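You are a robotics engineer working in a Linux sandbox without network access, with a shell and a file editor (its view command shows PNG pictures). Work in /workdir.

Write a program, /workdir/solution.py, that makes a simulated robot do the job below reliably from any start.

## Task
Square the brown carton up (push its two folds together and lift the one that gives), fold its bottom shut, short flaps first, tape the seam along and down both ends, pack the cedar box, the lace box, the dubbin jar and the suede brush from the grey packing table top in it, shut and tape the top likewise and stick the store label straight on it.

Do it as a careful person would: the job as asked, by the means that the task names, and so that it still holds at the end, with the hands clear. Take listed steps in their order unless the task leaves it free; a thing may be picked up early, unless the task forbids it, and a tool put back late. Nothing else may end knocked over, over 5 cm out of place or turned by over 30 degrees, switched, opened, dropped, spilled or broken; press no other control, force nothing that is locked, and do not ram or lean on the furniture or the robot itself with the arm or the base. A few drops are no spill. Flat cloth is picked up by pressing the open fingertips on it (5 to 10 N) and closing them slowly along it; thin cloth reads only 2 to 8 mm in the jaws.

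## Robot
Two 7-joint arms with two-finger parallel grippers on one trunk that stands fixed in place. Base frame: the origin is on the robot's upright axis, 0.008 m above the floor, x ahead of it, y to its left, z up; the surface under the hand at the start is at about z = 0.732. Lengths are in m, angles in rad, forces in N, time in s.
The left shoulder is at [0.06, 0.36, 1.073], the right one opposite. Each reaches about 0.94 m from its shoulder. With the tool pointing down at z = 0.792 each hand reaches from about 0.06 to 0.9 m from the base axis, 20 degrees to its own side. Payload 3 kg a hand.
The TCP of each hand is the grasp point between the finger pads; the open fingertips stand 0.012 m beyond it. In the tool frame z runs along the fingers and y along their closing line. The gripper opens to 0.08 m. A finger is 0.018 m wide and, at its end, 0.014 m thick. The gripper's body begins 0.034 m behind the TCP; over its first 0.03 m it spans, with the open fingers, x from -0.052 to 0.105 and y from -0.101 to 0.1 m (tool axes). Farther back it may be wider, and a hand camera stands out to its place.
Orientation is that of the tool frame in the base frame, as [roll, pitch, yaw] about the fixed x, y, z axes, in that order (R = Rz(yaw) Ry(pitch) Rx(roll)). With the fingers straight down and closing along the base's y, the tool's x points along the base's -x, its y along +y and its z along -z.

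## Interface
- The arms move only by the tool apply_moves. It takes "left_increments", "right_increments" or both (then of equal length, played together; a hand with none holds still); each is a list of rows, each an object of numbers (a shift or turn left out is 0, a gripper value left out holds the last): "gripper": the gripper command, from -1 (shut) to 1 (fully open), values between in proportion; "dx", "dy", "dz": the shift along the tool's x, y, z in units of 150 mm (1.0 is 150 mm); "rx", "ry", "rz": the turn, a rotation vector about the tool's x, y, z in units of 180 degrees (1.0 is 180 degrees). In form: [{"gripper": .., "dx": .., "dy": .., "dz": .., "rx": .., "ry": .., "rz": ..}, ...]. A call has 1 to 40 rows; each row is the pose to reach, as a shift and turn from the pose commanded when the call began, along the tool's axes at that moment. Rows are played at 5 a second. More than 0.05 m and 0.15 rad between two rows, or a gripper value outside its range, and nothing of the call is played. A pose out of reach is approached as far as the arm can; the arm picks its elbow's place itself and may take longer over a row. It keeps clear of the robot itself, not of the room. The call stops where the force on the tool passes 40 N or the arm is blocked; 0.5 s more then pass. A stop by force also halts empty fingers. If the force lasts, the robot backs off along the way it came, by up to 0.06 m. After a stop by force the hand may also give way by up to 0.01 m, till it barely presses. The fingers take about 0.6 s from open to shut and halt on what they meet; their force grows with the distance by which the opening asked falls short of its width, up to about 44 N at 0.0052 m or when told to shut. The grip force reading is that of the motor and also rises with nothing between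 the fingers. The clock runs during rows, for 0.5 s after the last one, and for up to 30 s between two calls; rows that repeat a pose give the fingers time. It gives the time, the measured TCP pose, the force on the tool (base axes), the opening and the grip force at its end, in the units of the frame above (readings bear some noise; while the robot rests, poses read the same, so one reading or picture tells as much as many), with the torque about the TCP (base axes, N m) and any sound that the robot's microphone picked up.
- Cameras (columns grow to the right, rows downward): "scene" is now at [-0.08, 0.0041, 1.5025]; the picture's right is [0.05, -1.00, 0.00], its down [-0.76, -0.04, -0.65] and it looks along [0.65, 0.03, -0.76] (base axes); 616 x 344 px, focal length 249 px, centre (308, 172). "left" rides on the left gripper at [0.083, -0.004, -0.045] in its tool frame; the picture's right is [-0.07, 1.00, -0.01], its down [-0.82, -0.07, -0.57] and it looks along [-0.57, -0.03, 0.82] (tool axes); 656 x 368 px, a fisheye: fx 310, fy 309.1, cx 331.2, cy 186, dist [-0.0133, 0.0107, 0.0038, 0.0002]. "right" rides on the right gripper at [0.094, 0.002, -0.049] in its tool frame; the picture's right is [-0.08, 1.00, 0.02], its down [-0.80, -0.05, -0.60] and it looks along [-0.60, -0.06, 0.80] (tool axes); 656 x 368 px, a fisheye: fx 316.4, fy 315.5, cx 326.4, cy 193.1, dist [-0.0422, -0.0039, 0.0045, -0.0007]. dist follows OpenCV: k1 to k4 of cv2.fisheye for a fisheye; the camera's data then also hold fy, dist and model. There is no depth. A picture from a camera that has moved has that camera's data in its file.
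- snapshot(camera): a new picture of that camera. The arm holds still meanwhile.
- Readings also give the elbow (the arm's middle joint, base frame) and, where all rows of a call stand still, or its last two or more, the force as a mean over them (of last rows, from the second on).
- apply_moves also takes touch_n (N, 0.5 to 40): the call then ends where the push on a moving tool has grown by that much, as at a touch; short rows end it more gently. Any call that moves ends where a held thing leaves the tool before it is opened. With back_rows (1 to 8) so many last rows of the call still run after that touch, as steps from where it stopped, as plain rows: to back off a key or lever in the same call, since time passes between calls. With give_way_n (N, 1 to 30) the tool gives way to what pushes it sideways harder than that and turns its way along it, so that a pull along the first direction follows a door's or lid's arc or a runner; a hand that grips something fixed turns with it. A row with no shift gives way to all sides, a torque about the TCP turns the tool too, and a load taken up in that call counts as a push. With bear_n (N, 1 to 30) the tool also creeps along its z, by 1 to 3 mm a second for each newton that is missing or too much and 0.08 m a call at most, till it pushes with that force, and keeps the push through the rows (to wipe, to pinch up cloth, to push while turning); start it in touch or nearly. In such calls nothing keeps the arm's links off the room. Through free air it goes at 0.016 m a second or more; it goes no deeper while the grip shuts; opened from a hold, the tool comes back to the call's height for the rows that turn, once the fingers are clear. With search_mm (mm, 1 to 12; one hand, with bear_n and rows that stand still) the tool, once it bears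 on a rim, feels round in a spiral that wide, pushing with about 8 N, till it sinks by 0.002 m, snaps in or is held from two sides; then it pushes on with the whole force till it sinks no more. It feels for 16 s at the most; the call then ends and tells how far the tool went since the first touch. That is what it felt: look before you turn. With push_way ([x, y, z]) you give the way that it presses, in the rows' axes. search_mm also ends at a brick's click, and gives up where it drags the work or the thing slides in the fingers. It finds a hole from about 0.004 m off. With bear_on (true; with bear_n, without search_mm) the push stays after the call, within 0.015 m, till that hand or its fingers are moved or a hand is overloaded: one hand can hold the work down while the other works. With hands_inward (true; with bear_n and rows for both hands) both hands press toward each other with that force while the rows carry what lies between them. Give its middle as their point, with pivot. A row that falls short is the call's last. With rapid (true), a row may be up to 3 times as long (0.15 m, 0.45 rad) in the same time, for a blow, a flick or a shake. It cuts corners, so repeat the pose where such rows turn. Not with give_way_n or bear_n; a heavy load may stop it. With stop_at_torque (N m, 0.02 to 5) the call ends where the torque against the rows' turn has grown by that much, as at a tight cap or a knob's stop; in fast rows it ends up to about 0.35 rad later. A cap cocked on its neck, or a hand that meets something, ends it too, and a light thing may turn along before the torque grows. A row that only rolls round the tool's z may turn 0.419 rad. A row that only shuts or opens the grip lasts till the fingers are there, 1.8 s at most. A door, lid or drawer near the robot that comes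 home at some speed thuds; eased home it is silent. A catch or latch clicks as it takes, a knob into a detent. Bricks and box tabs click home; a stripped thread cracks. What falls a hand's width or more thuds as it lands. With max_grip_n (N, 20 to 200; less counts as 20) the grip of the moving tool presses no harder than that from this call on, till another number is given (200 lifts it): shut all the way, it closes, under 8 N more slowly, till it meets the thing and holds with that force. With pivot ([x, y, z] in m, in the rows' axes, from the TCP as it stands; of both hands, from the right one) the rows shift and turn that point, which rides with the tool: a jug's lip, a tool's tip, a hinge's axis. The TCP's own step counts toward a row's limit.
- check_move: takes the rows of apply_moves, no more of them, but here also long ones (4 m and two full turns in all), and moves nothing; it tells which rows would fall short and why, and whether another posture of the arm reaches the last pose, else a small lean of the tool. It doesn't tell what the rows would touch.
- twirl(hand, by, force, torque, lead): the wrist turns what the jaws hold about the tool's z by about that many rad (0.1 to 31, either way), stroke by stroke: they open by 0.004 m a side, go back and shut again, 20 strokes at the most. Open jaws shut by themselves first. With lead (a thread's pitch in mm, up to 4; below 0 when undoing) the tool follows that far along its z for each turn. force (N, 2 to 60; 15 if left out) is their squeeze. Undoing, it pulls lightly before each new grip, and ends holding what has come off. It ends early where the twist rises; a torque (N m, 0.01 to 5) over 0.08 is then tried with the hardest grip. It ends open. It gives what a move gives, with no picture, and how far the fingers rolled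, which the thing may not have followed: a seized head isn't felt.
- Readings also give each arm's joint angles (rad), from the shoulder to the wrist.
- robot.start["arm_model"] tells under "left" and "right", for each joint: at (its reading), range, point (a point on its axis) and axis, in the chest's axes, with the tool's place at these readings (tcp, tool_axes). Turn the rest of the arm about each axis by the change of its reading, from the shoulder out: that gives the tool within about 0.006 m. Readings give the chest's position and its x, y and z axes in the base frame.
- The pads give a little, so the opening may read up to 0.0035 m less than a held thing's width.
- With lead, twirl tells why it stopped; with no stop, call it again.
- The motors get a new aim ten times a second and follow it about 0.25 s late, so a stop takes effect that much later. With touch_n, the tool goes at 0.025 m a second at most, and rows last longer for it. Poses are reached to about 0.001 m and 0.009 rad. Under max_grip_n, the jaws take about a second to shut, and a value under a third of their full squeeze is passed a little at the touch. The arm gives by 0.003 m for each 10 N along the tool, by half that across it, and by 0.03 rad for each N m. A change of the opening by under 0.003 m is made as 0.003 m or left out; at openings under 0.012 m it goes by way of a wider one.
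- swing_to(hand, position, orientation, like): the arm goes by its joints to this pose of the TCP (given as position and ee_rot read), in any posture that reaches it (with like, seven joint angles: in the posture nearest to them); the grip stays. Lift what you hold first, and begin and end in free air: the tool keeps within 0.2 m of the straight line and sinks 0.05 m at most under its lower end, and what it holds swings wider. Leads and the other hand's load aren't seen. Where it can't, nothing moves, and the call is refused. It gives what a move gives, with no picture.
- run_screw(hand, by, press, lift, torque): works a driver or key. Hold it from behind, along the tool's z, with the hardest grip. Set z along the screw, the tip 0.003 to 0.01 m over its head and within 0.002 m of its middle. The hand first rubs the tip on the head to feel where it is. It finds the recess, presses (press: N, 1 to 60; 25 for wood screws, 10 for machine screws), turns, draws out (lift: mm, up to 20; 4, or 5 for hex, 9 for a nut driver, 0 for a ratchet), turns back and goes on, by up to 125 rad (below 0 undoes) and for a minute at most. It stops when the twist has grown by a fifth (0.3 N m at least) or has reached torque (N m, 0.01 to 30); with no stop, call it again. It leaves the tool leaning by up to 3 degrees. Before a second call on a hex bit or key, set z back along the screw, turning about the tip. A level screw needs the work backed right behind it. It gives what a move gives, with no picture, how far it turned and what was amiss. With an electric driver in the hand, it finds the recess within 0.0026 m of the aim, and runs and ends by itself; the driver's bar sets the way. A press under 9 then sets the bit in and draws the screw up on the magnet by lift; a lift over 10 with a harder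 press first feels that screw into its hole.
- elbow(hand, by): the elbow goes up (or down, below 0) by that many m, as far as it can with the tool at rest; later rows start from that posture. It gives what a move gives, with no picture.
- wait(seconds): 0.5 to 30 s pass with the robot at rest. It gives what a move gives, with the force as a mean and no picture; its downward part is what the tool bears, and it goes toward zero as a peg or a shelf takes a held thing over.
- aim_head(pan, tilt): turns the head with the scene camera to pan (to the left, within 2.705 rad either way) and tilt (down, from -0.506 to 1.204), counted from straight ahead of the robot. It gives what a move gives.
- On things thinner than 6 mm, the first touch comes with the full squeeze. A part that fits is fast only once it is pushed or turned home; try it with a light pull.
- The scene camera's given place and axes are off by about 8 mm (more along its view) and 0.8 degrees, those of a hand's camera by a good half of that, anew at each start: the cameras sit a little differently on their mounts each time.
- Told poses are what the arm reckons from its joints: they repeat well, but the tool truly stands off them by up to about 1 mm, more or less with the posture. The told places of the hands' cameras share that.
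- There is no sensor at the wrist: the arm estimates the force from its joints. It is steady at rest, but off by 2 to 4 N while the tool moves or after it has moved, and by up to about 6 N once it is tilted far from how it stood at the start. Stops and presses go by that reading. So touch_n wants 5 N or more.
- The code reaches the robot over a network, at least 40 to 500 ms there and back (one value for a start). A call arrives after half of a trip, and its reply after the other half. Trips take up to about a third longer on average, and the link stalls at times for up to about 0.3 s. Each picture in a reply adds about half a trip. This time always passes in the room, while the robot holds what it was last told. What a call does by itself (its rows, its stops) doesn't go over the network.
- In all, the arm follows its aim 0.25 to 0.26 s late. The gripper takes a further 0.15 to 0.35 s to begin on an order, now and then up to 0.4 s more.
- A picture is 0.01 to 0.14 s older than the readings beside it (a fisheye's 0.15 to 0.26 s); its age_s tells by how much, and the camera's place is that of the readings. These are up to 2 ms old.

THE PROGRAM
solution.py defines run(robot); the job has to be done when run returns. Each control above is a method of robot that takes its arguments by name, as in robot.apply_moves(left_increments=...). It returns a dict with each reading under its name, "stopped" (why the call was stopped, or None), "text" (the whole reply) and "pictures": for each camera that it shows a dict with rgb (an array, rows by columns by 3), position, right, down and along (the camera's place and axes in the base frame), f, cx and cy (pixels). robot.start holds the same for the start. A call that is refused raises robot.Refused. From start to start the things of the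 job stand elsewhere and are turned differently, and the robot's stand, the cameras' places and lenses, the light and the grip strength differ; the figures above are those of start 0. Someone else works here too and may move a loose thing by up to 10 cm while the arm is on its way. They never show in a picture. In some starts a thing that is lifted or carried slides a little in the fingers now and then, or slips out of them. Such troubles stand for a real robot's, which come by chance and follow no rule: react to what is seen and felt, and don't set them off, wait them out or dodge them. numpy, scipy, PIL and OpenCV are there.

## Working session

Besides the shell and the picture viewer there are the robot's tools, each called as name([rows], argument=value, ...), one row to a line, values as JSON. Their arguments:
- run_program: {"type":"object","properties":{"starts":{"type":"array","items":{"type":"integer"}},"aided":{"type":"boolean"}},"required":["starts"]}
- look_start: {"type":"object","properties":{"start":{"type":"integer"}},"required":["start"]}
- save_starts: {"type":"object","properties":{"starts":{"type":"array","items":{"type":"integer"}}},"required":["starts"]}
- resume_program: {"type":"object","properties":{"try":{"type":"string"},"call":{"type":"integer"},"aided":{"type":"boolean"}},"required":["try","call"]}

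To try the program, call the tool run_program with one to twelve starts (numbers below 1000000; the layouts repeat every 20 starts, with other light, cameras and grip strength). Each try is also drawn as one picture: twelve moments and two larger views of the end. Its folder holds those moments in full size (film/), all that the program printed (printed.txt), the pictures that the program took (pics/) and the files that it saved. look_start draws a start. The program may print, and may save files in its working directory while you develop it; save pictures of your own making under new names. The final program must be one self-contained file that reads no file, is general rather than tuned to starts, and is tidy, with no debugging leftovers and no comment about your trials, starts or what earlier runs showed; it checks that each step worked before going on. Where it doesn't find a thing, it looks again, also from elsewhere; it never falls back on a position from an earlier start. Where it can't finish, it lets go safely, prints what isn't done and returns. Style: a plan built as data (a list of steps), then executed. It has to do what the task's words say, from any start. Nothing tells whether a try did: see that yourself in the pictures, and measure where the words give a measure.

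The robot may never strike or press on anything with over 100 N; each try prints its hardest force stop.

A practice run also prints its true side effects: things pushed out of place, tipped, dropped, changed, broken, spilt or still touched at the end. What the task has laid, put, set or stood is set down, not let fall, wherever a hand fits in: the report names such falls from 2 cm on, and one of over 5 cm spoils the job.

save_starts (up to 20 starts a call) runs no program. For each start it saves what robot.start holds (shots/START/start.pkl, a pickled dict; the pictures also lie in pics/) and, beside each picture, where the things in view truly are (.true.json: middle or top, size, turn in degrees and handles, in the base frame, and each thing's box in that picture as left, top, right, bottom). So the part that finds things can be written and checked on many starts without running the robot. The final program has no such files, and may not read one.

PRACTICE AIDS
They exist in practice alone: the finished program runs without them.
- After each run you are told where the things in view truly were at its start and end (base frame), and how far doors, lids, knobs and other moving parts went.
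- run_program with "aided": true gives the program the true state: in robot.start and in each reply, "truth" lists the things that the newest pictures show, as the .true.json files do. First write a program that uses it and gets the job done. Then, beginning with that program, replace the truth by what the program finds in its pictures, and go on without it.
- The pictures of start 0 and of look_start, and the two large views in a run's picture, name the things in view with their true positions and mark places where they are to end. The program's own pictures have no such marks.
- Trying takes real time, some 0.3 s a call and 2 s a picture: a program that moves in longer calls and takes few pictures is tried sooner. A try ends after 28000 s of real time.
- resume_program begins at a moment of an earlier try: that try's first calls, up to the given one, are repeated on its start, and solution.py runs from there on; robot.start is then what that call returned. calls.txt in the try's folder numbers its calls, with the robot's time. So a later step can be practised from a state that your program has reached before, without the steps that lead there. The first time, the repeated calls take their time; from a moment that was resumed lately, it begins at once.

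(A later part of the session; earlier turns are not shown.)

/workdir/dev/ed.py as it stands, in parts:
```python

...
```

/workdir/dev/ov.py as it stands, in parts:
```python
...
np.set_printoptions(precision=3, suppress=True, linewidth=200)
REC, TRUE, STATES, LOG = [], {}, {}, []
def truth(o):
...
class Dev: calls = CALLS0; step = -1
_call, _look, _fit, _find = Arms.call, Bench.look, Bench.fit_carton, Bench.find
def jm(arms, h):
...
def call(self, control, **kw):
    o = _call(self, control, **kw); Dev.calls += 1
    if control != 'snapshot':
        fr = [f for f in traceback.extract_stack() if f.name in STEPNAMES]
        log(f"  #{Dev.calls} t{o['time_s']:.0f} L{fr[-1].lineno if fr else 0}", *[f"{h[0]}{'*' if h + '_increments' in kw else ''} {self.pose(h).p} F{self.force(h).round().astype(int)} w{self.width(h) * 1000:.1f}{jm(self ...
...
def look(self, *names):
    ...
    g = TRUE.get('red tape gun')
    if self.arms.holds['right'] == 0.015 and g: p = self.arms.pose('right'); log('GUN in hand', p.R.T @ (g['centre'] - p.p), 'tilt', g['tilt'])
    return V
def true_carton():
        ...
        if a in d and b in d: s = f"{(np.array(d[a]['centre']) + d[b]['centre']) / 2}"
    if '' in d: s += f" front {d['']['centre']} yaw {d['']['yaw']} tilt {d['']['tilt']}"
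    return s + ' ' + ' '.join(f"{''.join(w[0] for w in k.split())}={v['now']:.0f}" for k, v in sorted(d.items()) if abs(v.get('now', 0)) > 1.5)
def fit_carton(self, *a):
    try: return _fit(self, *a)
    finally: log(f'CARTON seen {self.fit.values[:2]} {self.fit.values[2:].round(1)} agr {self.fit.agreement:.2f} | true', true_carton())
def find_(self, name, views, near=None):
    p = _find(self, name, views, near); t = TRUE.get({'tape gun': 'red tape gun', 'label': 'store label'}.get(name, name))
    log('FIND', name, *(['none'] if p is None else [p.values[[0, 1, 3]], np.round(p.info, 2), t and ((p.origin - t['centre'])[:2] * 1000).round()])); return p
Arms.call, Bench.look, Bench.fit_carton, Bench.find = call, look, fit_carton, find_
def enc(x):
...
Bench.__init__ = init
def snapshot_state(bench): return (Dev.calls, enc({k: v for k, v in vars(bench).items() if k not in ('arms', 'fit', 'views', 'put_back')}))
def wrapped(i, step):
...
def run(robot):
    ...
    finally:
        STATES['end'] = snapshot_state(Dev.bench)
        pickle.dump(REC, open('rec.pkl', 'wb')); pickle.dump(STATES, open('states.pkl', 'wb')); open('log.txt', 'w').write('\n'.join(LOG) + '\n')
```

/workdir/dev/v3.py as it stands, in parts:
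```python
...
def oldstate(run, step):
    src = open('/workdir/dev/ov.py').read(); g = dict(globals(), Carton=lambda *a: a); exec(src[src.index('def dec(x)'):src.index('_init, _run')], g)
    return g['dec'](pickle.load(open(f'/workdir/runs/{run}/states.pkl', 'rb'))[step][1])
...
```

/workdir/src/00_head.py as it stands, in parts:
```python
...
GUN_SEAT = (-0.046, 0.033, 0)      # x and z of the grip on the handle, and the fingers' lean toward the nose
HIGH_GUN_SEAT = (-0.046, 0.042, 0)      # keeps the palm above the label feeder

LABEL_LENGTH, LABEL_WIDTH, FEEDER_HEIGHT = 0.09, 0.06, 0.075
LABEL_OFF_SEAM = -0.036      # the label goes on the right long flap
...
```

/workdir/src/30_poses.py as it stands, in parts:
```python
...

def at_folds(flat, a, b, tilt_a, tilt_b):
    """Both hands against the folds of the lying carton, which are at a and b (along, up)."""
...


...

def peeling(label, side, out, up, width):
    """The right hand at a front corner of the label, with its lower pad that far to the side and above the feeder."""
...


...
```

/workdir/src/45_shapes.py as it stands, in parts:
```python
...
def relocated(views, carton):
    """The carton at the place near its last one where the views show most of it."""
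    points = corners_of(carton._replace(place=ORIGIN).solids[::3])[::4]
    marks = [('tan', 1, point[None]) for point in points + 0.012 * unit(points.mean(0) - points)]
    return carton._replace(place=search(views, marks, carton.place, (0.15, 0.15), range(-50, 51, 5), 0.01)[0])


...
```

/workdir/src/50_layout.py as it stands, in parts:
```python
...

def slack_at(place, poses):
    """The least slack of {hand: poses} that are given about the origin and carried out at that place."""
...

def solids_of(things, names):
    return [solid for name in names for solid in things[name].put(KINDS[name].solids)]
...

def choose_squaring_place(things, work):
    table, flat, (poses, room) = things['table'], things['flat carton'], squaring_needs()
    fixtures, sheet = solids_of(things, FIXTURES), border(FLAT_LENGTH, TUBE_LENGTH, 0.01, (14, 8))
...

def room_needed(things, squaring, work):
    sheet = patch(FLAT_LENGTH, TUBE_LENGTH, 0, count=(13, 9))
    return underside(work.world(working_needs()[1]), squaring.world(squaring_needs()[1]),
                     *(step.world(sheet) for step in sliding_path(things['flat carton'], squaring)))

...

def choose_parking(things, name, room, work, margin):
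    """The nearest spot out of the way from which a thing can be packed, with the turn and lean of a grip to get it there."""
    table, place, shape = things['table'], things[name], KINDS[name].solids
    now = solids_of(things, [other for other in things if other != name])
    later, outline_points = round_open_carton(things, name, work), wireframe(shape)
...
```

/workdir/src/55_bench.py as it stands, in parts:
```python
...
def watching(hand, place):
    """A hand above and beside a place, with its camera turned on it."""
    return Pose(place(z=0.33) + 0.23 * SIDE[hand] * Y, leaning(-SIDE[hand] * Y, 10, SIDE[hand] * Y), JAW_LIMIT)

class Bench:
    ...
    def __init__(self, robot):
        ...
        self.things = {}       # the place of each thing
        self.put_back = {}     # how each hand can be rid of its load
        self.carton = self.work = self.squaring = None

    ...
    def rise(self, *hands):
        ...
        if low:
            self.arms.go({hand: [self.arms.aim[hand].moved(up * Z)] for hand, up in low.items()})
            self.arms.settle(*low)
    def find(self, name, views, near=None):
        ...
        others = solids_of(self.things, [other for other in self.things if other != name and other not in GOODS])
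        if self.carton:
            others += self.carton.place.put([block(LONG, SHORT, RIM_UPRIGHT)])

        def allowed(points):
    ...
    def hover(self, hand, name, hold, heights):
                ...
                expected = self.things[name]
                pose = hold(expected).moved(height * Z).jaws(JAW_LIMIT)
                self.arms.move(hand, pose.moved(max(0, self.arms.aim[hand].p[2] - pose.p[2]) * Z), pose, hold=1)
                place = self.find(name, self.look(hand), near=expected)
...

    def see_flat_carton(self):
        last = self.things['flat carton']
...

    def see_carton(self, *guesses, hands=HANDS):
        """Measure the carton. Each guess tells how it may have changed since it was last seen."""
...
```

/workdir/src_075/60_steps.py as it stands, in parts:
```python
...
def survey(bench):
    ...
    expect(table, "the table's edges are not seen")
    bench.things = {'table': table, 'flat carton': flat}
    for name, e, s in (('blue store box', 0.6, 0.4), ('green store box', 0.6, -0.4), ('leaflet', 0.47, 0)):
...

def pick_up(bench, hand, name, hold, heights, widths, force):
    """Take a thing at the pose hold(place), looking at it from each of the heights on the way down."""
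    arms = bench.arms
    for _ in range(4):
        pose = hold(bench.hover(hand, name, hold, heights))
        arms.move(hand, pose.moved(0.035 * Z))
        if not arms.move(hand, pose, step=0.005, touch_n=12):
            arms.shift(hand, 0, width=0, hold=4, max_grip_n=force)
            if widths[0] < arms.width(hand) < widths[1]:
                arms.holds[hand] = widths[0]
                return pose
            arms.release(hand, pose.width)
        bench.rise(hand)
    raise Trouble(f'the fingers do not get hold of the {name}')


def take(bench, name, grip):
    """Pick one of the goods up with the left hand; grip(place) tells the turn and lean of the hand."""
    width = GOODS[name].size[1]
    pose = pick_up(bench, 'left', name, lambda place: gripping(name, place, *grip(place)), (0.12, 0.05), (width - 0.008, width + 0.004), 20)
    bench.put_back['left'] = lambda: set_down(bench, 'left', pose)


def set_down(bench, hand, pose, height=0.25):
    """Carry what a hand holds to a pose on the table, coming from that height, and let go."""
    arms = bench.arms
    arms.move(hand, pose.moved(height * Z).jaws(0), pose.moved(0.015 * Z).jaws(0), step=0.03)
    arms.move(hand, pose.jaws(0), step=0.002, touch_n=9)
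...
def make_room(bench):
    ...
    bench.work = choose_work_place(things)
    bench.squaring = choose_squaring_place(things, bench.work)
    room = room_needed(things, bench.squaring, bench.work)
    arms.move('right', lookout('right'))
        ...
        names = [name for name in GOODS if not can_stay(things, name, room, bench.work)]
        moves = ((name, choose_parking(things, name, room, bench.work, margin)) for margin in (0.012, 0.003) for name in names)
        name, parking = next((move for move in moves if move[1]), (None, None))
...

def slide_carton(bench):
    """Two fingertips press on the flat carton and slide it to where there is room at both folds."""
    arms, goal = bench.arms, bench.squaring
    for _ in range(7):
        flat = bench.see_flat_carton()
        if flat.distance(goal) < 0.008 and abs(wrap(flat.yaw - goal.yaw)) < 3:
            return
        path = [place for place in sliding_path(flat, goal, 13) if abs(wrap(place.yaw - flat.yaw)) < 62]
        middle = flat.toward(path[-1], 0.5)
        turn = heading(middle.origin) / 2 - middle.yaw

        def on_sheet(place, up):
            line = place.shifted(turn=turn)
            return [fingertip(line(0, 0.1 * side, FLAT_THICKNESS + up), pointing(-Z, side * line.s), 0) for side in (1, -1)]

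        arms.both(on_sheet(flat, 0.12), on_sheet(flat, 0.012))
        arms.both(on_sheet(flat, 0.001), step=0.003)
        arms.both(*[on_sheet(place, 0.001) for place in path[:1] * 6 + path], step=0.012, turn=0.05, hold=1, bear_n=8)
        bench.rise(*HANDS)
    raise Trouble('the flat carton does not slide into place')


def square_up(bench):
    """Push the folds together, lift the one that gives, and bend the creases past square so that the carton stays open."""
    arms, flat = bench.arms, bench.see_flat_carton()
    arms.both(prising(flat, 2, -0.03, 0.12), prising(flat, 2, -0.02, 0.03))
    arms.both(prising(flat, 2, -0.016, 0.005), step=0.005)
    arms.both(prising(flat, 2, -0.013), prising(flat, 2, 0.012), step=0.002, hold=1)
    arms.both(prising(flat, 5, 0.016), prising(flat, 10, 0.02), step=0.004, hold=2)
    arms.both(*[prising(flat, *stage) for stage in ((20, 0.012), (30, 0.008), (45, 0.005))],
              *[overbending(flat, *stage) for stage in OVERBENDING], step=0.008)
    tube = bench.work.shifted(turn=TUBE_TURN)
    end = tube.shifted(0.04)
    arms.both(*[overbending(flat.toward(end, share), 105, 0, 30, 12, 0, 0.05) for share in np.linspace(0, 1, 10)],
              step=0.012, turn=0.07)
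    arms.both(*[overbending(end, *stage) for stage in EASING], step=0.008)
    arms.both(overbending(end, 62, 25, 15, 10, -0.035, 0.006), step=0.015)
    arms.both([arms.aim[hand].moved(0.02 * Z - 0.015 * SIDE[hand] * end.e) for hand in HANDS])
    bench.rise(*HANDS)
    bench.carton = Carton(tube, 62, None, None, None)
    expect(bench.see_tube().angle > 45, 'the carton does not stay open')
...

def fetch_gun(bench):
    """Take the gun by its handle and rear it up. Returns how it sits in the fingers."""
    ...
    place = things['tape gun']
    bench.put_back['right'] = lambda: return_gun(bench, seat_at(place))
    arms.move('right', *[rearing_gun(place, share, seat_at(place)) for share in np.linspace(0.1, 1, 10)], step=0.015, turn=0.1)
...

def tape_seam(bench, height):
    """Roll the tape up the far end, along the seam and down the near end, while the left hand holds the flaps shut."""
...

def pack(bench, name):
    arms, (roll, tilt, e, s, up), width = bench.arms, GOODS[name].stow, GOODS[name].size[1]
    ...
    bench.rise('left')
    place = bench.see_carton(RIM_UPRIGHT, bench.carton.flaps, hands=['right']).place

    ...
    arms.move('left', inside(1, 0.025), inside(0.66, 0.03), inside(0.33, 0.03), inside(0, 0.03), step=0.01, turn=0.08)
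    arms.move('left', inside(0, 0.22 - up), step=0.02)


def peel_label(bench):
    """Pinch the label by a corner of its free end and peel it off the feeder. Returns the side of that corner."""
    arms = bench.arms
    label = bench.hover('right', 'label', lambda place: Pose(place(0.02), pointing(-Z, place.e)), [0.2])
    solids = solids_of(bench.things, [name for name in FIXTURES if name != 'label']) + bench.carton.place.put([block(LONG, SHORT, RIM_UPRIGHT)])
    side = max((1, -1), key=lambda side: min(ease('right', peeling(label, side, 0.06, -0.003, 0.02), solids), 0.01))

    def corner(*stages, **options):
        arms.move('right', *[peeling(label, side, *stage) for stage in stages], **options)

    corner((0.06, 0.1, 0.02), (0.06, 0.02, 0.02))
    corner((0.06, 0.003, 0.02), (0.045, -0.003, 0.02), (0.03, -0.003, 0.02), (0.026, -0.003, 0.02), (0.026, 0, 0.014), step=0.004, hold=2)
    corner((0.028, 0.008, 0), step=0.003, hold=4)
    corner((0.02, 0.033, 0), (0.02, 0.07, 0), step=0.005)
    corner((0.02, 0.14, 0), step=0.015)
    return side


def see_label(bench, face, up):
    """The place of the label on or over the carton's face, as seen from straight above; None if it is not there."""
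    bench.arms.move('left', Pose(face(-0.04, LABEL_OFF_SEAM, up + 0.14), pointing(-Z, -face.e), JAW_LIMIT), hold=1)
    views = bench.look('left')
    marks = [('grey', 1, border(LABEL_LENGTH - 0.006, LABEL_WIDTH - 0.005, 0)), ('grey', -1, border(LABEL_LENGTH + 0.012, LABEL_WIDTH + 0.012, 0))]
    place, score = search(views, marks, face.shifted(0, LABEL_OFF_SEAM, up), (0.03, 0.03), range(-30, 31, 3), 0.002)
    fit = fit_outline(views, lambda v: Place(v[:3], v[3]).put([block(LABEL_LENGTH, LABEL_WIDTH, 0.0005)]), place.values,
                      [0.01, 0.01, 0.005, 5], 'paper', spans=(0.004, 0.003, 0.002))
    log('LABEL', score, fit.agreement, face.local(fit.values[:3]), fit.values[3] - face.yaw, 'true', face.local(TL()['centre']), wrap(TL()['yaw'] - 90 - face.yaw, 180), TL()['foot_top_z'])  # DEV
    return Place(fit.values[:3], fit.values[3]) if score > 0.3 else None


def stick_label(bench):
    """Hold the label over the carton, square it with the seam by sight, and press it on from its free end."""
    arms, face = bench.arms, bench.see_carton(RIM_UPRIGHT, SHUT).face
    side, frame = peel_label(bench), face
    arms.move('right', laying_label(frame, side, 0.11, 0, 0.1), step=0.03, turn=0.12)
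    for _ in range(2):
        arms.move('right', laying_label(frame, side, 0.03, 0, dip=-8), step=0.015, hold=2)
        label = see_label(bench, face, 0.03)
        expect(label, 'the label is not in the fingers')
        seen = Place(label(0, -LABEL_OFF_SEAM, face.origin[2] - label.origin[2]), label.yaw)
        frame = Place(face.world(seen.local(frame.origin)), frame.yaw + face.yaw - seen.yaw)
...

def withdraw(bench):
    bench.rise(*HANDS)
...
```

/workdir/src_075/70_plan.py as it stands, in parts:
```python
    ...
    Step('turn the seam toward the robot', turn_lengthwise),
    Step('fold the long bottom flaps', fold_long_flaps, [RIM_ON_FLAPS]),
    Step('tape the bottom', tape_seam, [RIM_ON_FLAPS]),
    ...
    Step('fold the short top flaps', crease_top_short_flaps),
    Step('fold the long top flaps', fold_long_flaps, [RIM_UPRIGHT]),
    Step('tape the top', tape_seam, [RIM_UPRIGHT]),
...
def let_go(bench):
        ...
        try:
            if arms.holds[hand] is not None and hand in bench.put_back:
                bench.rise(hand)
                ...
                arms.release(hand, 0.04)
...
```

```bash
cd /workdir && python3 - <<'E'
exec(open('/workdir/dev/ed.py').read())
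between('45', "    points = corners_of(carton._replace(place=ORIGIN)", "    return carton._replace(place=search", '''    corners = corners_of(carton._replace(place=ORIGIN).solids)
    points = np.unique((corners + 0.015 * unit(corners.mean(0) - corners)).round(2), axis=0)
    marks = [('tan', 1, point[None]) for point in points]
''')
sub('50', '''def choose_squaring_place(things, work):
    table, flat, (poses, room) = things['table'], things['flat carton'], squaring_needs()''', '''def choose_squaring_place(things, flat, work):
    table, (poses, room) = things['table'], squaring_needs()''')
sub('50', "def room_needed(things, squaring, work):", "def room_needed(flat, squaring, work):")
sub('50', "sliding_path(things['flat carton'], squaring)", "sliding_path(flat, squaring)")
sub('50', "def choose_parking(things, name, room, work, margin):", "def choose_parking(things, name, carton, room, work, margin):")
sub('50', "now = solids_of(things, [other for other in things if other != name])", "now = solids_of(things, [other for other in things if other != name]) + carton.solids")
sub('50', "def solids_of(", '''def sliding_hold(path):
    """Where on the flat carton (e, s, turn) the fingertips can best follow it along that path."""
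    middle = path[0].toward(path[-1], 0.5)
    turn = heading(middle.origin) / 2 - middle.yaw

    def merit(hold):
        tips = np.abs([pose.p[:2] for pose in sliding(ORIGIN, hold, 0)])
        on_sheet = np.min([FLAT_LENGTH / 2 - 0.022, TUBE_LENGTH / 2 - 0.022] - tips)
        reach = min(slack(hand, pose.p, -Z) for place in path for hand, pose in zip(HANDS, sliding(place, hold, 0.05)))
        return 10 * min(on_sheet, 0) + min(reach, 0.03) - 0.05 * np.hypot(*hold[:2])

    return max(itertools.product(np.arange(-0.1, 0.11, 0.02), np.arange(-0.1, 0.11, 0.02), [turn]), key=merit)


def solids_of(''')
sub('30', "def at_folds(", '''def sliding(flat, hold, up):
    """Both hands side by side on the flat carton."""
    line = flat.shifted(*hold[:2], turn=hold[2])
    return tuple(fingertip(line(0, 0.1 * side, FLAT_THICKNESS + up), pointing(-Z, side * line.s), 0) for side in (1, -1))


def at_folds(''')
between('30', "def peeling(", None, '''def peeling(label, side, slant, out, up, width):
    """The right hand at a front corner of the label, with its lower pad that far outside it and above the feeder.

    The fingers come from that side, or slant from there toward the front.
    """
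    toward = -side * label.s * cos(slant) - label.e * sin(slant)
    R = leaning(toward, 57, side * np.cross(Z, toward))
    pad = label(0.0355 + 0.003 * sin(slant), side * 0.026, FEEDER_HEIGHT + up) - out * toward
    return Pose(pad + R[:, 1] * np.sign(R[2, 1]) * width / 2, R, width)


def laying_label(spot, side, slant, up, width, back=0.0, dip=3):
    """The right hand that holds the label by that corner, level over a spot."""
    toward = spot.s * cos(slant) + side * spot.e * sin(slant)
    return Pose(spot(-side * 0.0355, -LABEL_WIDTH / 2, up + width / 2) - back * toward,
                rot(spot.s, dip * side) @ pointing(toward, side * np.cross(Z, toward)), width)


''')
between('55', "    def see_flat_carton(", "    def see_carton(", "")
sub('55', '''        if self.carton:
            others += self.carton.place.put([block(LONG, SHORT, RIM_UPRIGHT)])
''', '''        others += self.carton.solids + self.carton.place.put([block(LONG, SHORT, RIM_UPRIGHT)])
''')
sub('55', '''            self.arms.go({hand: [self.arms.aim[hand].moved(up * Z)] for hand, up in low.items()})''',
 '''            self.arms.go({hand: [within_reach(hand, self.arms.aim[hand].moved(share * up * Z)) for share in (0.5, 1)]
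                          for hand, up in low.items()})''')
sub('55', '''                pose = hold(expected).moved(height * Z).jaws(JAW_LIMIT)
                self.arms.move(hand, pose.moved(max(0, self.arms.aim[hand].p[2] - pose.p[2]) * Z), pose, hold=1)''',
'''                pose = within_reach(hand, hold(expected).moved(height * Z).jaws(JAW_LIMIT))
                above = within_reach(hand, pose.moved(max(0, self.arms.aim[hand].p[2] - pose.p[2]) * Z))
                self.arms.move(hand, above, pose, hold=1)''')
sub('55', "        self.put_back = {}     # how each hand can be rid of its load\n", "        self.bites = itertools.cycle((0.0, 0.0013, -0.0015))      # heights to try at the fold that gives\n")
sub('55', "    return Pose(place(z=0.33) + 0.23 * SIDE[hand] * Y, leaning(-SIDE[hand] * Y, 10, SIDE[hand] * Y), JAW_LIMIT)",
 "    outward = SIDE[hand] * Y\n    return within_reach(hand, Pose(place(z=0.33) + 0.23 * outward, leaning(-outward, 10, outward), JAW_LIMIT))")
sub('50', "def slack_at(", '''def within_reach(hand, pose):
    """A pose in free air, shifted toward the shoulder or away from it as far as the arm needs."""
    inward = unit((SHOULDER[hand] - pose.p) * [1, 1, 0])
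    shifts = sorted(np.arange(-0.3, 0.3, 0.005), key=abs)
    return max((pose.moved(shift * inward) for shift in shifts), key=lambda pose: min(slack(hand, pose.p, pose.R[:, 2]), 0.01))


def slack_at(''')

# ---- steps
sub('60', "    bench.things = {'table': table, 'flat carton': flat}", "    bench.things, bench.carton = {'table': table}, Carton(flat, 'lying', FLAT_ANGLE)")
between('60', "def pick_up(", "def set_down(", '''def pick_up(bench, hand, name, hold, heights, widths, force):
    """Take a thing at the pose hold(place), looking at it from each of the heights on the way down."""
    arms = bench.arms
    for _ in range(4):
        pose = hold(bench.hover(hand, name, hold, heights))
        arms.move(hand, pose.moved(0.035 * Z))
        if not arms.move(hand, pose, step=0.005, touch_n=12):
            if widths[0] < arms.shut(hand, force) < widths[1]:
                return pose
            arms.release(hand, pose.width)
        bench.rise(hand)
    raise Trouble(f'the fingers do not get hold of the {name}')


def take(bench, name, grip):
    """Pick one of the goods up with the left hand; grip(place) tells the turn and lean of the hand."""
    width = GOODS[name].size[1]
    widths = (width - 0.008, width + 0.004)
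    pose = pick_up(bench, 'left', name, lambda place: gripping(name, place, *grip(place)), (0.12, 0.05), widths, 20)
    bench.arms.holds['left'] = Hold(widths[0], lambda: (bench.rise('left'), set_down(bench, 'left', pose)))


''')
sub('60', "pose.moved(height * Z).jaws(0), pose.moved(0.015 * Z)", "within_reach(hand, pose.moved(height * Z).jaws(0)), pose.moved(0.015 * Z)")
sub('60', '''choose_squaring_place(things, bench.work)
    room = room_needed(things, bench.squaring, bench.work)''', '''choose_squaring_place(things, bench.carton.place, bench.work)
    room = room_needed(bench.carton.place, bench.squaring, bench.work)''')
sub('60', "choose_parking(things, name, room, bench.work, margin)) for margin", "choose_parking(things, name, bench.carton, room, bench.work, margin))\n                 for margin")
between('60', "def slide_carton(", "def fetch_gun(", '''def slide_carton(bench):
    """Two fingertips press on the flat carton and slide it to where there is room at both folds."""
    arms, goal, flat = bench.arms, bench.squaring, bench.see_carton().place
    for _ in range(7):
        if flat.distance(goal) < 0.008 and abs(wrap(flat.yaw - goal.yaw)) < 3:
            return
        path = [place for place in sliding_path(flat, goal, 13) if abs(wrap(place.yaw - flat.yaw)) < 62]
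        hold = sliding_hold(path)
        arms.both(sliding(flat, hold, 0.08), sliding(flat, hold, 0.012))
        arms.both(sliding(flat, hold, 0.001), step=0.003)
        arms.both(*[sliding(place, hold, 0.001) for place in path[:1] * 6 + path], step=0.012, turn=0.05, hold=1, bear_n=8)
        bench.rise(*HANDS)
        flat = bench.see_carton({'place': path[-1]}, {}).place
    raise Trouble('the flat carton does not slide into place')


def square_up(bench):
    """Push the folds together, lift the one that gives, and bend the creases past square so that the carton stays open."""
    arms, tube = bench.arms, bench.work.shifted(turn=TUBE_TURN)
    carton = bench.see_carton({'angle': FLAT_ANGLE}, {'angle': 25}, {'angle': 52}, {'angle': 52, 'place': tube})
    start, bite = (FLAT_ANGLE, next(bench.bites)) if carton.angle < 4.5 else (carton.angle, -0.001)
    flat, end = carton.place.shifted(SHORT * (1 - cos(start)) / 2), tube.shifted(0.035)
    squeeze = np.interp(start, [2, 13, 45], [0.01, 0.009, 0.002])
    arms.both(prising(flat, start, -0.03, 0.14), prising(flat, start, -0.022, 0.03))
    arms.both(prising(flat, start, -0.02, 0.005), step=0.005)
    arms.both(prising(flat, start, -0.014, 0, bite), prising(flat, start, squeeze, 0, bite), step=0.002, hold=1)
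    stages = [stage for stage in ((6, 0.011), (13, 0.009), (20, 0.006), (28, 0.004)) if stage[0] > start]
    arms.both(*[prising(flat, *stage, 0, bite) for stage in [(start, squeeze), *stages]], step=0.005, hold=2)
    if (arms.force('right') - arms.force('left')) @ flat.e / 2 > 15:
        arms.both(prising(flat, start, squeeze, 0, bite), prising(flat, start, -0.02, 0.002), step=0.005)
        raise Trouble('the fold does not give')
    arms.both(prising(flat, max(start, 45), 0.003), *[overbending(flat, *stage) for stage in OVERBENDING], step=0.008, hold=1)
    arms.both(*[overbending(flat.toward(end, share), *CARRYING) for share in np.linspace(0, 1, 10)], step=0.01, turn=0.05)
    arms.both(*[overbending(end, *stage) for stage in EASING], step=0.008)
    arms.both([arms.aim[hand].moved(0.01 * Z + out * end.e) for hand, out in zip(HANDS, (-0.02, 0.065))], step=0.008)
    bench.rise(*HANDS)
    carton = bench.see_carton({'angle': 54, 'place': tube}, {})
    expect(carton.angle > 48, 'the carton does not stay open')
    expect(carton.place.distance(tube) < 0.05 and abs(wrap(carton.place.yaw - tube.yaw)) < 20, 'the carton slipped')


def stand_on_top(bench):
    """Stand the open carton up by one of its bottom flaps."""
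    arms, stand = bench.arms, bench.work.shifted(turn=STAND_TURN)
    standing = {'stance': 'on flaps', 'angle': 69, 'place': stand}
    carton = bench.see_carton({}, standing)
    if carton.stance == 'lying':
        tube, height = carton.place, SHORT * sin(carton.angle) + BOARD
        pinch = upending(tube, height, 0, 0, width=0.04)
        arms.move('right', upending(tube, height, 45, 0.1, width=0.04).moved(-0.08 * tube.s),
                  pinch.moved(0.07 * Z - 0.06 * tube.s), pinch.moved(-0.045 * tube.s))
        arms.move('right', pinch, step=0.012)
        arms.pinch_flap('right')
        arms.move('right', *[upending(tube.toward(stand, angle / 90), height, angle, 0.012) for angle in range(0, 91, 10)], step=0.015)
        arms.move('right', upending(stand, height, 90, 0), step=0.003, hold=1)
        arms.release('right', 0.04)
        arms.shift('right', 0.07 * Z)
        expect(bench.see_carton(standing, {}).stance == 'on flaps', 'the carton does not stand')


def crease_bottom_short_flaps(bench):
    creased = {'angle': 87, 'flaps': SHORTS_IN}
    arms, rim = bench.arms, bench.see_carton({}, creased).rim
    arms.both(on_bottom_short_flaps(rim, 0, 0.04, 0.08), on_bottom_short_flaps(rim, 0, 0.015))
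    arms.both(*[on_bottom_short_flaps(rim, angle) for angle in (*range(0, 120, 15), 119, 119, *range(105, 29, -15))], step=0.01)
    arms.both(on_bottom_short_flaps(rim, 0, 0.02), on_bottom_short_flaps(rim, 0, 0.04, 0.08))
    expect(min(bench.see_carton(creased, {}).flaps[1::2]) > 45, 'a short flap springs back too far')


def turn_lengthwise(bench):
    """Carry the standing carton to the work place by a long flap."""
    arms, start = bench.arms, bench.see_carton({}, {'place': bench.work}).place

    def pinch(place, up, width):
        return Pose(place(0, -(SHORT + BOARD) / 2, RIM_ON_FLAPS + FLAP - 0.02 + up), pointing(-Z, place.e), width)

    arms.move('right', pinch(start, 0.08, 0.04), pinch(start, 0.04, 0.04))
    arms.move('right', pinch(start, 0, 0.04), step=0.012)
    arms.pinch_flap('right')
    arms.move('right', *[pinch(start.toward(bench.work, share), 0.015, 0) for share in np.linspace(0, 1, 8)], step=0.015, turn=0.1)
    arms.move('right', pinch(bench.work, 0, 0), step=0.003, hold=1)
    arms.release('right', 0.03)
    arms.shift('right', 0.07 * Z)
    expect_at_work_place(bench, bench.see_carton({'place': bench.work}))


def expect_at_work_place(bench, carton):
    off, askew = carton.place.distance(bench.work), abs(wrap(carton.place.yaw - bench.work.yaw))
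    expect(off < 0.025 and askew < 8, 'the carton is not at the work place')


def crease_top_short_flaps(bench):
    creased = {'flaps': SPREAD_SHORTS_IN}
    arms, rim = bench.arms, bench.see_carton({}, creased).rim
    arms.both(on_top_short_flaps(rim, 0, 0.02, 0.1), on_top_short_flaps(rim, 0, 0.018))
    arms.both(*[on_top_short_flaps(rim, angle) for angle in (0, 10, 20, *range(30, 120, 15), 119, 119, 90, 65, 45)], step=0.01)
    arms.both(on_top_short_flaps(rim, 45, up=0.1))
    expect(min(bench.see_carton(creased, {}).flaps[1::2]) > 45, 'a short flap springs back too far')


def fold_long_flaps(bench):
    """The left hand keeps the short flaps down till the first long flap is over them, then folds the second."""
    arms, carton = bench.arms, bench.see_carton({}, {'flaps': HALF_SHUT})
    rim, empty = carton.rim, carton.stance == 'on flaps'
    angles = [-10, 0, 12, 24, 36, 48] if empty else [-80, -60, -45, -30, -15, 0, 15, 30, 48]

    def on_flap_at(hand, angle, up=0.0):
        return on_long_flap(rim, hand, angle, up, by_edge=empty)

    arms.both((holding_short_flaps(rim, 0.12), on_flap_at('right', angles[0], 0.06 if empty else 0.14)),
              (holding_short_flaps(rim, 0.06), on_flap_at('right', angles[0], 0.015 if empty else 0.03)))
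    arms.move('left', holding_short_flaps(rim, 0), step=0.01, hold=1)
    arms.move('right', *[on_flap_at('right', angle) for angle in angles[1:]], step=0.008, hold=1)
    arms.move('left', holding_short_flaps(rim, 0.115), holding_short_flaps(rim, 0.13).moved(0.08 * rim.s), step=0.02)
    arms.move('right', *[on_flap_at('right', angle) for angle in (57, 68, 79, 90)], on_flap_at('right', 90, -0.003), step=0.008, hold=1)
    arms.bear('right', 14)
    arms.move('left', on_flap_at('left', angles[0], 0.05 if empty else 0.12), on_flap_at('left', angles[0], 0.015 if empty else 0.03))
    arms.move('left', *[on_flap_at('left', angle) for angle in (*angles[1:], 60, 75, 90)], on_flap_at('left', 90, -0.004), step=0.01, hold=3)
    arms.both(*[[on_flap_at(hand, angle) for hand in HANDS] for angle in (75, 60, 45, 30, 15)], step=0.012)
    arms.both([on_flap_at(hand, 0, 0.03) for hand in HANDS])
    arms.settle(*HANDS)
    expect(min(bench.see_carton({'flaps': HALF_SHUT}, {}).flaps[::2]) > 25, 'a long flap springs back too far')


''')
sub('60', "    bench.put_back['right'] = lambda: return_gun(bench, seat_at(place))", "    arms.holds['right'] = Hold(0.015, lambda: (bench.rise('right'), return_gun(bench, seat_at(place))))")
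between('60', "def tape_seam(", "def pack(", '''def roll_tape(bench, face, seat):
    """Roll the tape up the far end, along the seam and down the near end, while the left hand holds the flaps shut."""
    arms, r, end, correction = bench.arms, ROLLER_RADIUS, LONG / 2 + BOARD, np.zeros(3)

    def roll(*stages, **options):
        arms.move('right', *[taping(face, *stage, seat).moved(correction) for stage in stages], **options)
        log('ROLL', stages[-1][2], face.local(gun_in_hand(arms.pose('right'), seat, GUN_ROLLER)) * 1000, 'give', face.axes @ (gun_in_hand(arms.pose('right'), seat, GUN_ROLLER) - gun_in_hand(arms.aim['right'], seat, GUN_ROLLER)) * 1000, 'corr', face.axes @ correction * 1000)  # DEV

    def press(stage, way):
        """Go on or back till the arm gives as much as it does under a firm push."""
        for _ in range(5):
            roll(stage, step=0.004, hold=1)
            give = (gun_in_hand(arms.aim['right'], seat, GUN_ROLLER) - gun_in_hand(arms.pose('right'), seat, GUN_ROLLER)) @ way
            if abs(give - FIRM_GIVE) < 0.0012:
                return
            correction[:] += 1.2 * (FIRM_GIVE - give) * way
        raise Trouble('the roller does not bear on the carton')

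    arms.move('right', taping(face, end + r + 0.02, 0.04, 88, seat).moved(-0.12 * face.s))
    roll((end + r + 0.02, 0.02, 88), (end + r + 0.014, -0.055, 88), step=0.03)
    bench.look('right', 'scene')  # DEV
    press((end + r - 0.008, -0.055, 88), -face.e)
    roll((end + r - 0.008, -0.004, 88), *[(end - 0.007 + (r - 0.002) * cos(a), r * sin(a) - 0.002, 88) for a in (22, 45, 67, 90)], step=0.007)
    press((end - 0.008, r - 0.004, 88), -Z)
    roll((0.02, r - 0.004, 88), step=0.01, hold=1)
    arms.shift('left', 0.03 * Z, step=0.01)
    arms.shift('left', 0.2 * face.s + 0.05 * Z)
    arms.settle('left')
    roll((-0.02, r - 0.005, 70), (-0.06, r - 0.007, 52), step=0.012)
    press((-0.06, r - 0.007, 52), -Z)
    roll((0.004 - end, r - 0.008, 40), step=0.012, hold=1)
    arms.move('left', pressing(face, 0.05, 0.2, 0.07, 0.06), pressing(face, 0.05, 0, 0.07, 0.06), pressing(face, 0.05, 0, 0.025, 0.06))
    arms.move('left', pressing(face, 0.05, 0, 0, 0.06), step=0.005)
    arms.bear('left', 16)
    roll((-end - 0.008, r - 0.007, 40), (-end - r - 0.008, 0, 38), (-end - r - 0.008, -0.007, 35), step=0.005)
    press((0.008 - end - r, -0.007, 35), face.e)
    roll((0.009 - end - r, -0.05, 35), step=0.007, hold=1)
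    roll((-end - r - 0.02, -0.05, 35), (-end - r - 0.02, 0.03, 45), step=0.015)
    arms.shift('left', 0.04 * Z, step=0.015)
    arms.settle('left')
    arms.move('left', watching('left', bench.carton.place))
    roll((-0.08, 0.06, 55), (0.05, 0.07, 80))
    bench.look('right', 'scene')  # DEV


def tape_seam(bench):
    arms, face = bench.arms, bench.see_carton({'flaps': HALF_SHUT}, {'flaps': SHUT}).face
    arms.both((holding_long_flaps(face, 0.1, JAW_LIMIT), lookout('right', 0.12, 0.1)))
    arms.move('left', holding_long_flaps(face, 0.06, JAW_LIMIT))
    arms.move('left', *[holding_long_flaps(face, up, width) for up, width in ((0.02, 0.08), (0.014, 0.065), (0.01, 0.05), (0.006, 0.035))], step=0.008)
    arms.move('left', holding_long_flaps(face, -0.003, 0.035), step=0.003)
    arms.bear('left', 14)
    seat = fetch_gun(bench)
    arms.shift('right', 0.1 * Z)
    roll_tape(bench, face, seat)
    return_gun(bench, seat)
    face = bench.see_carton({'flaps': SHUT}, {'flaps': HALF_SHUT}).face
    arms.both([within_reach(hand, Pose(face(0.11 * side, 0.09 * side, 0.1), pointing(-Z, side * (face.e + 0.6 * face.s))))
               for hand, side in SIDE.items()], hold=1)
    bench.look()


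def turn_over(bench):
    """Turn the carton end over end between both hands, a quarter turn at a time."""
    arms, squeeze = bench.arms, 0.0055
    carton = bench.see_carton({}, {'stance': 'on end', 'flaps': SHUT})
    quarters = [(0, 0.025, (0, 0.003), 'on end', SHUT), (90, 0.088, (0.002, 0), 'upright', OPEN)]
    quarters = quarters[('on flaps', 'on end', 'upright').index(carton.stance):]
    for start, below, _, _, _ in quarters[:1]:
        arms.both(clamping(carton.place, start, below, -0.04, 0.12))
    for start, below, lifts, stance, flaps in quarters:
        place = bench.carton.place
        arms.both(clamping(place, start, below, -0.015, lifts[0]), step=0.03)
        arms.both(clamping(place, start, below, squeeze, lifts[0]), step=0.003, hold=1)
        path = [clamping(place.toward(bench.work, turn / 90), start + turn, below, squeeze, 0.015) for turn in range(0, 91, 10)]
        arms.both(*path, step=0.02, turn=0.1, hold=1)
        arms.both(clamping(bench.work, start + 90, below, squeeze, lifts[1]), step=0.003, hold=2)
        expect((arms.force('left') - arms.force('right')) @ bench.work.s / 2 > 3, 'the carton slipped from between the hands')
        arms.both(clamping(bench.work, start + 90, below, -0.015, lifts[1]), step=0.005)
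        bench.carton = Carton(bench.work, stance, 90, flaps)
        if stance == 'upright':
            arms.both(clamping(bench.work, 180, below, -0.025, 0.02), clamping(bench.work, 180, below, -0.08, 0.18))
    expect(bench.see_carton({}, {'stance': 'on end', 'flaps': SHUT}).stance == 'upright', 'the carton is not upright')


def spread_long_flaps(bench):
    arms, rim = bench.arms, bench.see_carton({}, {'flaps': SPREAD}).rim
    arms.both(spreading(rim, 0, 0.16), spreading(rim, 0, 0.1))
    arms.both(*[spreading(rim, angle) for angle in (*range(0, 106, 15), *range(105, 29, -15))], step=0.012)
    bench.rise(*HANDS)
    expect(max(bench.see_carton({'flaps': SPREAD}, {}).flaps[::2]) < -40, 'a long flap does not stay out of the way')


''')
sub('60', "place = bench.see_carton(RIM_UPRIGHT, bench.carton.flaps, hands=['right']).place", "place = bench.see_carton(hands=['right']).place")
sub('60', "    arms.move('left', inside(0, 0.22 - up), step=0.02)\n", "    arms.move('left', inside(0, 0.22 - up), step=0.02)\n    arms.move('left', Pose(place(0, -0.03, 0.24), pointing(-Z, place.s), JAW_LIMIT), hold=1)\n    bench.look('left')\n")
between('60', "def peel_label(", "def withdraw(", '''def peel_label(bench):
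    """Pinch the label by a corner of its free end and peel it off the feeder. Returns the side and slant of the pinch."""
    arms = bench.arms
    label = bench.hover('right', 'label', lambda place: Pose(place(0.02), pointing(-Z, place.e)), [0.2])
    solids = solids_of(bench.things, [name for name in FIXTURES if name != 'label']) + bench.carton.solids
    pinch = max(((1, 0), (-1, 0), (1, 20), (1, 40), (-1, 20)),
                key=lambda pinch: min(0.008, *(ease('right', peeling(label, *pinch, out, 0, 0.02), solids) for out in (0, 0.034))))

    def corner(*stages, **options):
        arms.move('right', *[peeling(label, *pinch, *stage) for stage in stages], **options)

    corner((0.034, 0.1, 0.02), (0.034, 0.02, 0.02))
    corner((0.034, 0.003, 0.02), (0.019, -0.003, 0.02), (0.004, -0.003, 0.02), (0, -0.003, 0.02), (0, 0, 0.014), step=0.004, hold=2)
    corner((0.002, 0.008, 0), step=0.003, hold=4)
    corner((-0.006, 0.033, 0), (-0.006, 0.07, 0), step=0.005)
    corner((-0.006, 0.14, 0), step=0.015)
    return pinch


def see_label(bench, spot):
    """The place of the label near a spot, as seen from straight above; None if it is not there."""
    bench.arms.move('left', Pose(spot(-0.04, 0, 0.14), pointing(-Z, -spot.e), JAW_LIMIT), hold=1)
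    views = bench.look('left')
    marks = [('grey', 1, border(LABEL_LENGTH - 0.006, LABEL_WIDTH - 0.005, 0)), ('grey', -1, border(LABEL_LENGTH + 0.012, LABEL_WIDTH + 0.012, 0))]
    place, score = search(views, marks, spot, (0.03, 0.03), range(-30, 31, 3), 0.002)
    fit = fit_outline(views, lambda v: Place(v[:3], v[3]).put([block(LABEL_LENGTH, LABEL_WIDTH, 0.0005)]), place.values,
                      [0.01, 0.01, 0.005, 5], 'paper', spans=(0.004, 0.003, 0.002))
    log('LABEL', score, fit.agreement, spot.local(fit.values[:3]), fit.values[3] - spot.yaw, 'true', spot.local(TL()['centre']), wrap(TL()['yaw'] - 90 - spot.yaw, 180), TL()['foot_top_z'])  # DEV
    return Place(fit.values[:3], fit.values[3]) if score > 0.3 else None


def stick_label(bench):
    """Hold the label over the carton, square it with the seam by sight, and press it on from its free end."""
    arms, face = bench.arms, bench.see_carton().face
    side, slant = peel_label(bench)
    spot = aim = face.shifted(-side * 0.07 * sin(slant), LABEL_OFF_SEAM)

    def lay(*stage, dip=3, **options):
        arms.move('right', laying_label(aim, side, slant, *stage, dip=dip), **options)

    def dab(e, *heights):
        return [pressing(spot, e * side, 0, up) for up in heights]

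    lay(0.11, 0, 0.1, step=0.03, turn=0.12)
    for _ in range(2):
        lay(0.03, 0, dip=-8, step=0.015, hold=2)
        label = see_label(bench, spot.shifted(z=0.03))
        expect(label, 'the label is not in the fingers')
        aim = Place(spot(*label.local(aim.origin)[:2]), aim.yaw + spot.yaw - label.yaw)
    lay(0.018, 0, step=0.004)
    arms.shift('left', 0.14 * spot.s)
    arms.move('left', pressing(spot, 0.032 * side, 0.116, 0.1), *dab(0.032, 0.025))
    arms.move('left', *dab(0.032, -0.004), step=0.004, hold=2)
    lay(0.018, 0.014, hold=3)
    lay(0.018, 0.014, 0.03, step=0.004)
    lay(0.08, 0.014, 0.1)
    arms.move('left', *dab(0.032, 0.02), *[pose for e in (0.01, -0.012, -0.034) for pose in dab(e, 0.02, -0.004, -0.004, -0.004, 0.02)], step=0.005)
    bench.rise(*HANDS)
    arms.move('right', lookout('right'))
    label = see_label(bench, spot)
    expect(label and abs(label.yaw - spot.yaw) < 4, 'the label does not lie straight on the carton')


''')
sub('00', "LABEL_LENGTH, LABEL_WIDTH, FEEDER", "FIRM_GIVE = 0.0065      # the roller lags the arm's aim by this when it presses hard enough to lay tape\n\nLABEL_LENGTH, LABEL_WIDTH, FEEDER")
sub('00', "label feeder\n\nFIRM", "label feeder\nFIRM")
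sub('70', ", [RIM_ON_FLAPS]", "", True); sub('70', ", [RIM_UPRIGHT]", "", True)
between('70', "            if arms.holds[hand] is not None and", "            arms.shift(hand, 0.005", '''            if arms.holds[hand]:
                arms.holds[hand].put_back()
''')
# ---- overlay
o = '/workdir/dev/ov.py'
sub(o, "Bench.fit_carton", "Bench.see_carton", True)
between(o, "def fit_carton(self", "def find_(", '''def see_carton(self, *a, **k):
    try: return _fit(self, *a, **k)
    finally:
        c = max(self.fits, key=lambda f: f.agreement).values
        log(f'CARTON {c.stance} {c.place.origin[:2]} {c.place.yaw:.1f} {c.angle:.1f} {np.round(c.flaps).astype(int)} agr', *[f'{f.agreement:.2f}' for f in self.fits], '| true', true_carton())
''')
sub(o, "call, look, fit_carton, find_", "call, look, see_carton, find_")
sub(o, "self.arms.holds['right'] == 0.015 and g", "self.arms.holds['right'] and self.arms.holds['right'][0] == 0.015 and g")
sub(o, "('arms', 'fit', 'views', 'put_back')", "('arms', 'fits', 'views', 'bites')")
sub(o, """s += f" front {d['']['centre']} yaw""", """s += f" yaw""")
sub(o, "    if control != 'snapshot':\n", "    if control not in ('snapshot', 'check_move'):\n        QS.append((Dev.calls, [(o[h + '_joint angles'], o[h + '_position'], o[h + '_ee_rot']) for h in HANDS]))\n")
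sub(o, "REC, TRUE, STATES, LOG = [], {}, {}, []", "REC, TRUE, STATES, LOG, QS = [], {}, {}, [], []")
sub(o, "STATES['end'] = snapshot_state(Dev.bench)", "STATES['end'] = snapshot_state(Dev.bench); STATES['q'] = QS")
E
python3 build.py && python3 dev/v3.py | awk '{print $1,$2,$(NF-1),$NF}' | tr '\n' ';'; grep -h -i -m3 "row.*short\|reach" runs/04[01]*/printed.txt | cut -c1-400 | head -4
```

```text
112 2 0.95 0mm;112 3 0.93 0mm;112 4 0.83 0mm;112 5 0.43 13mm;112 6 0.81 0mm;112 7 0.86 0mm;112 8 0.79 0mm;112 9 0.81 0mm;112 10 0.82 0mm;112 15 0.86 0mm;112 16 0.84 0mm;112 17 0.80 0mm;119 2 1.00 0mm;119 3 0.89 0mm;119 4 0.75 0mm;119 5 0.77 0mm;119 6 0.75 0mm;119 7 0.86 0mm;119 8 0.72 0mm;119 9 0.73 0mm;119 10 0.86 0mm;{'stopped': None, 'text': 'left hand would fall short: row 5, 6, 7, 8, 9, 10, 11, 12, 13, 14, 15 (row 5: the arm is stretched; short by 0.006 m and 0.0 rad; no clear posture reaches the last pose from here)', 'left hand would fall short': 'row 5, 6, 7, 8, 9, 10, 11, 12, 13, 14, 15 (row 5: the arm is stretched; short by 0.006 m and 0.0 rad; no clear posture reaches the last pose from here)', 'truth
left hand out of reach, approached as far as the arm can: row 5 (row 5: the arm is stretched; short by 0.006 m and 0.0 rad)
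```

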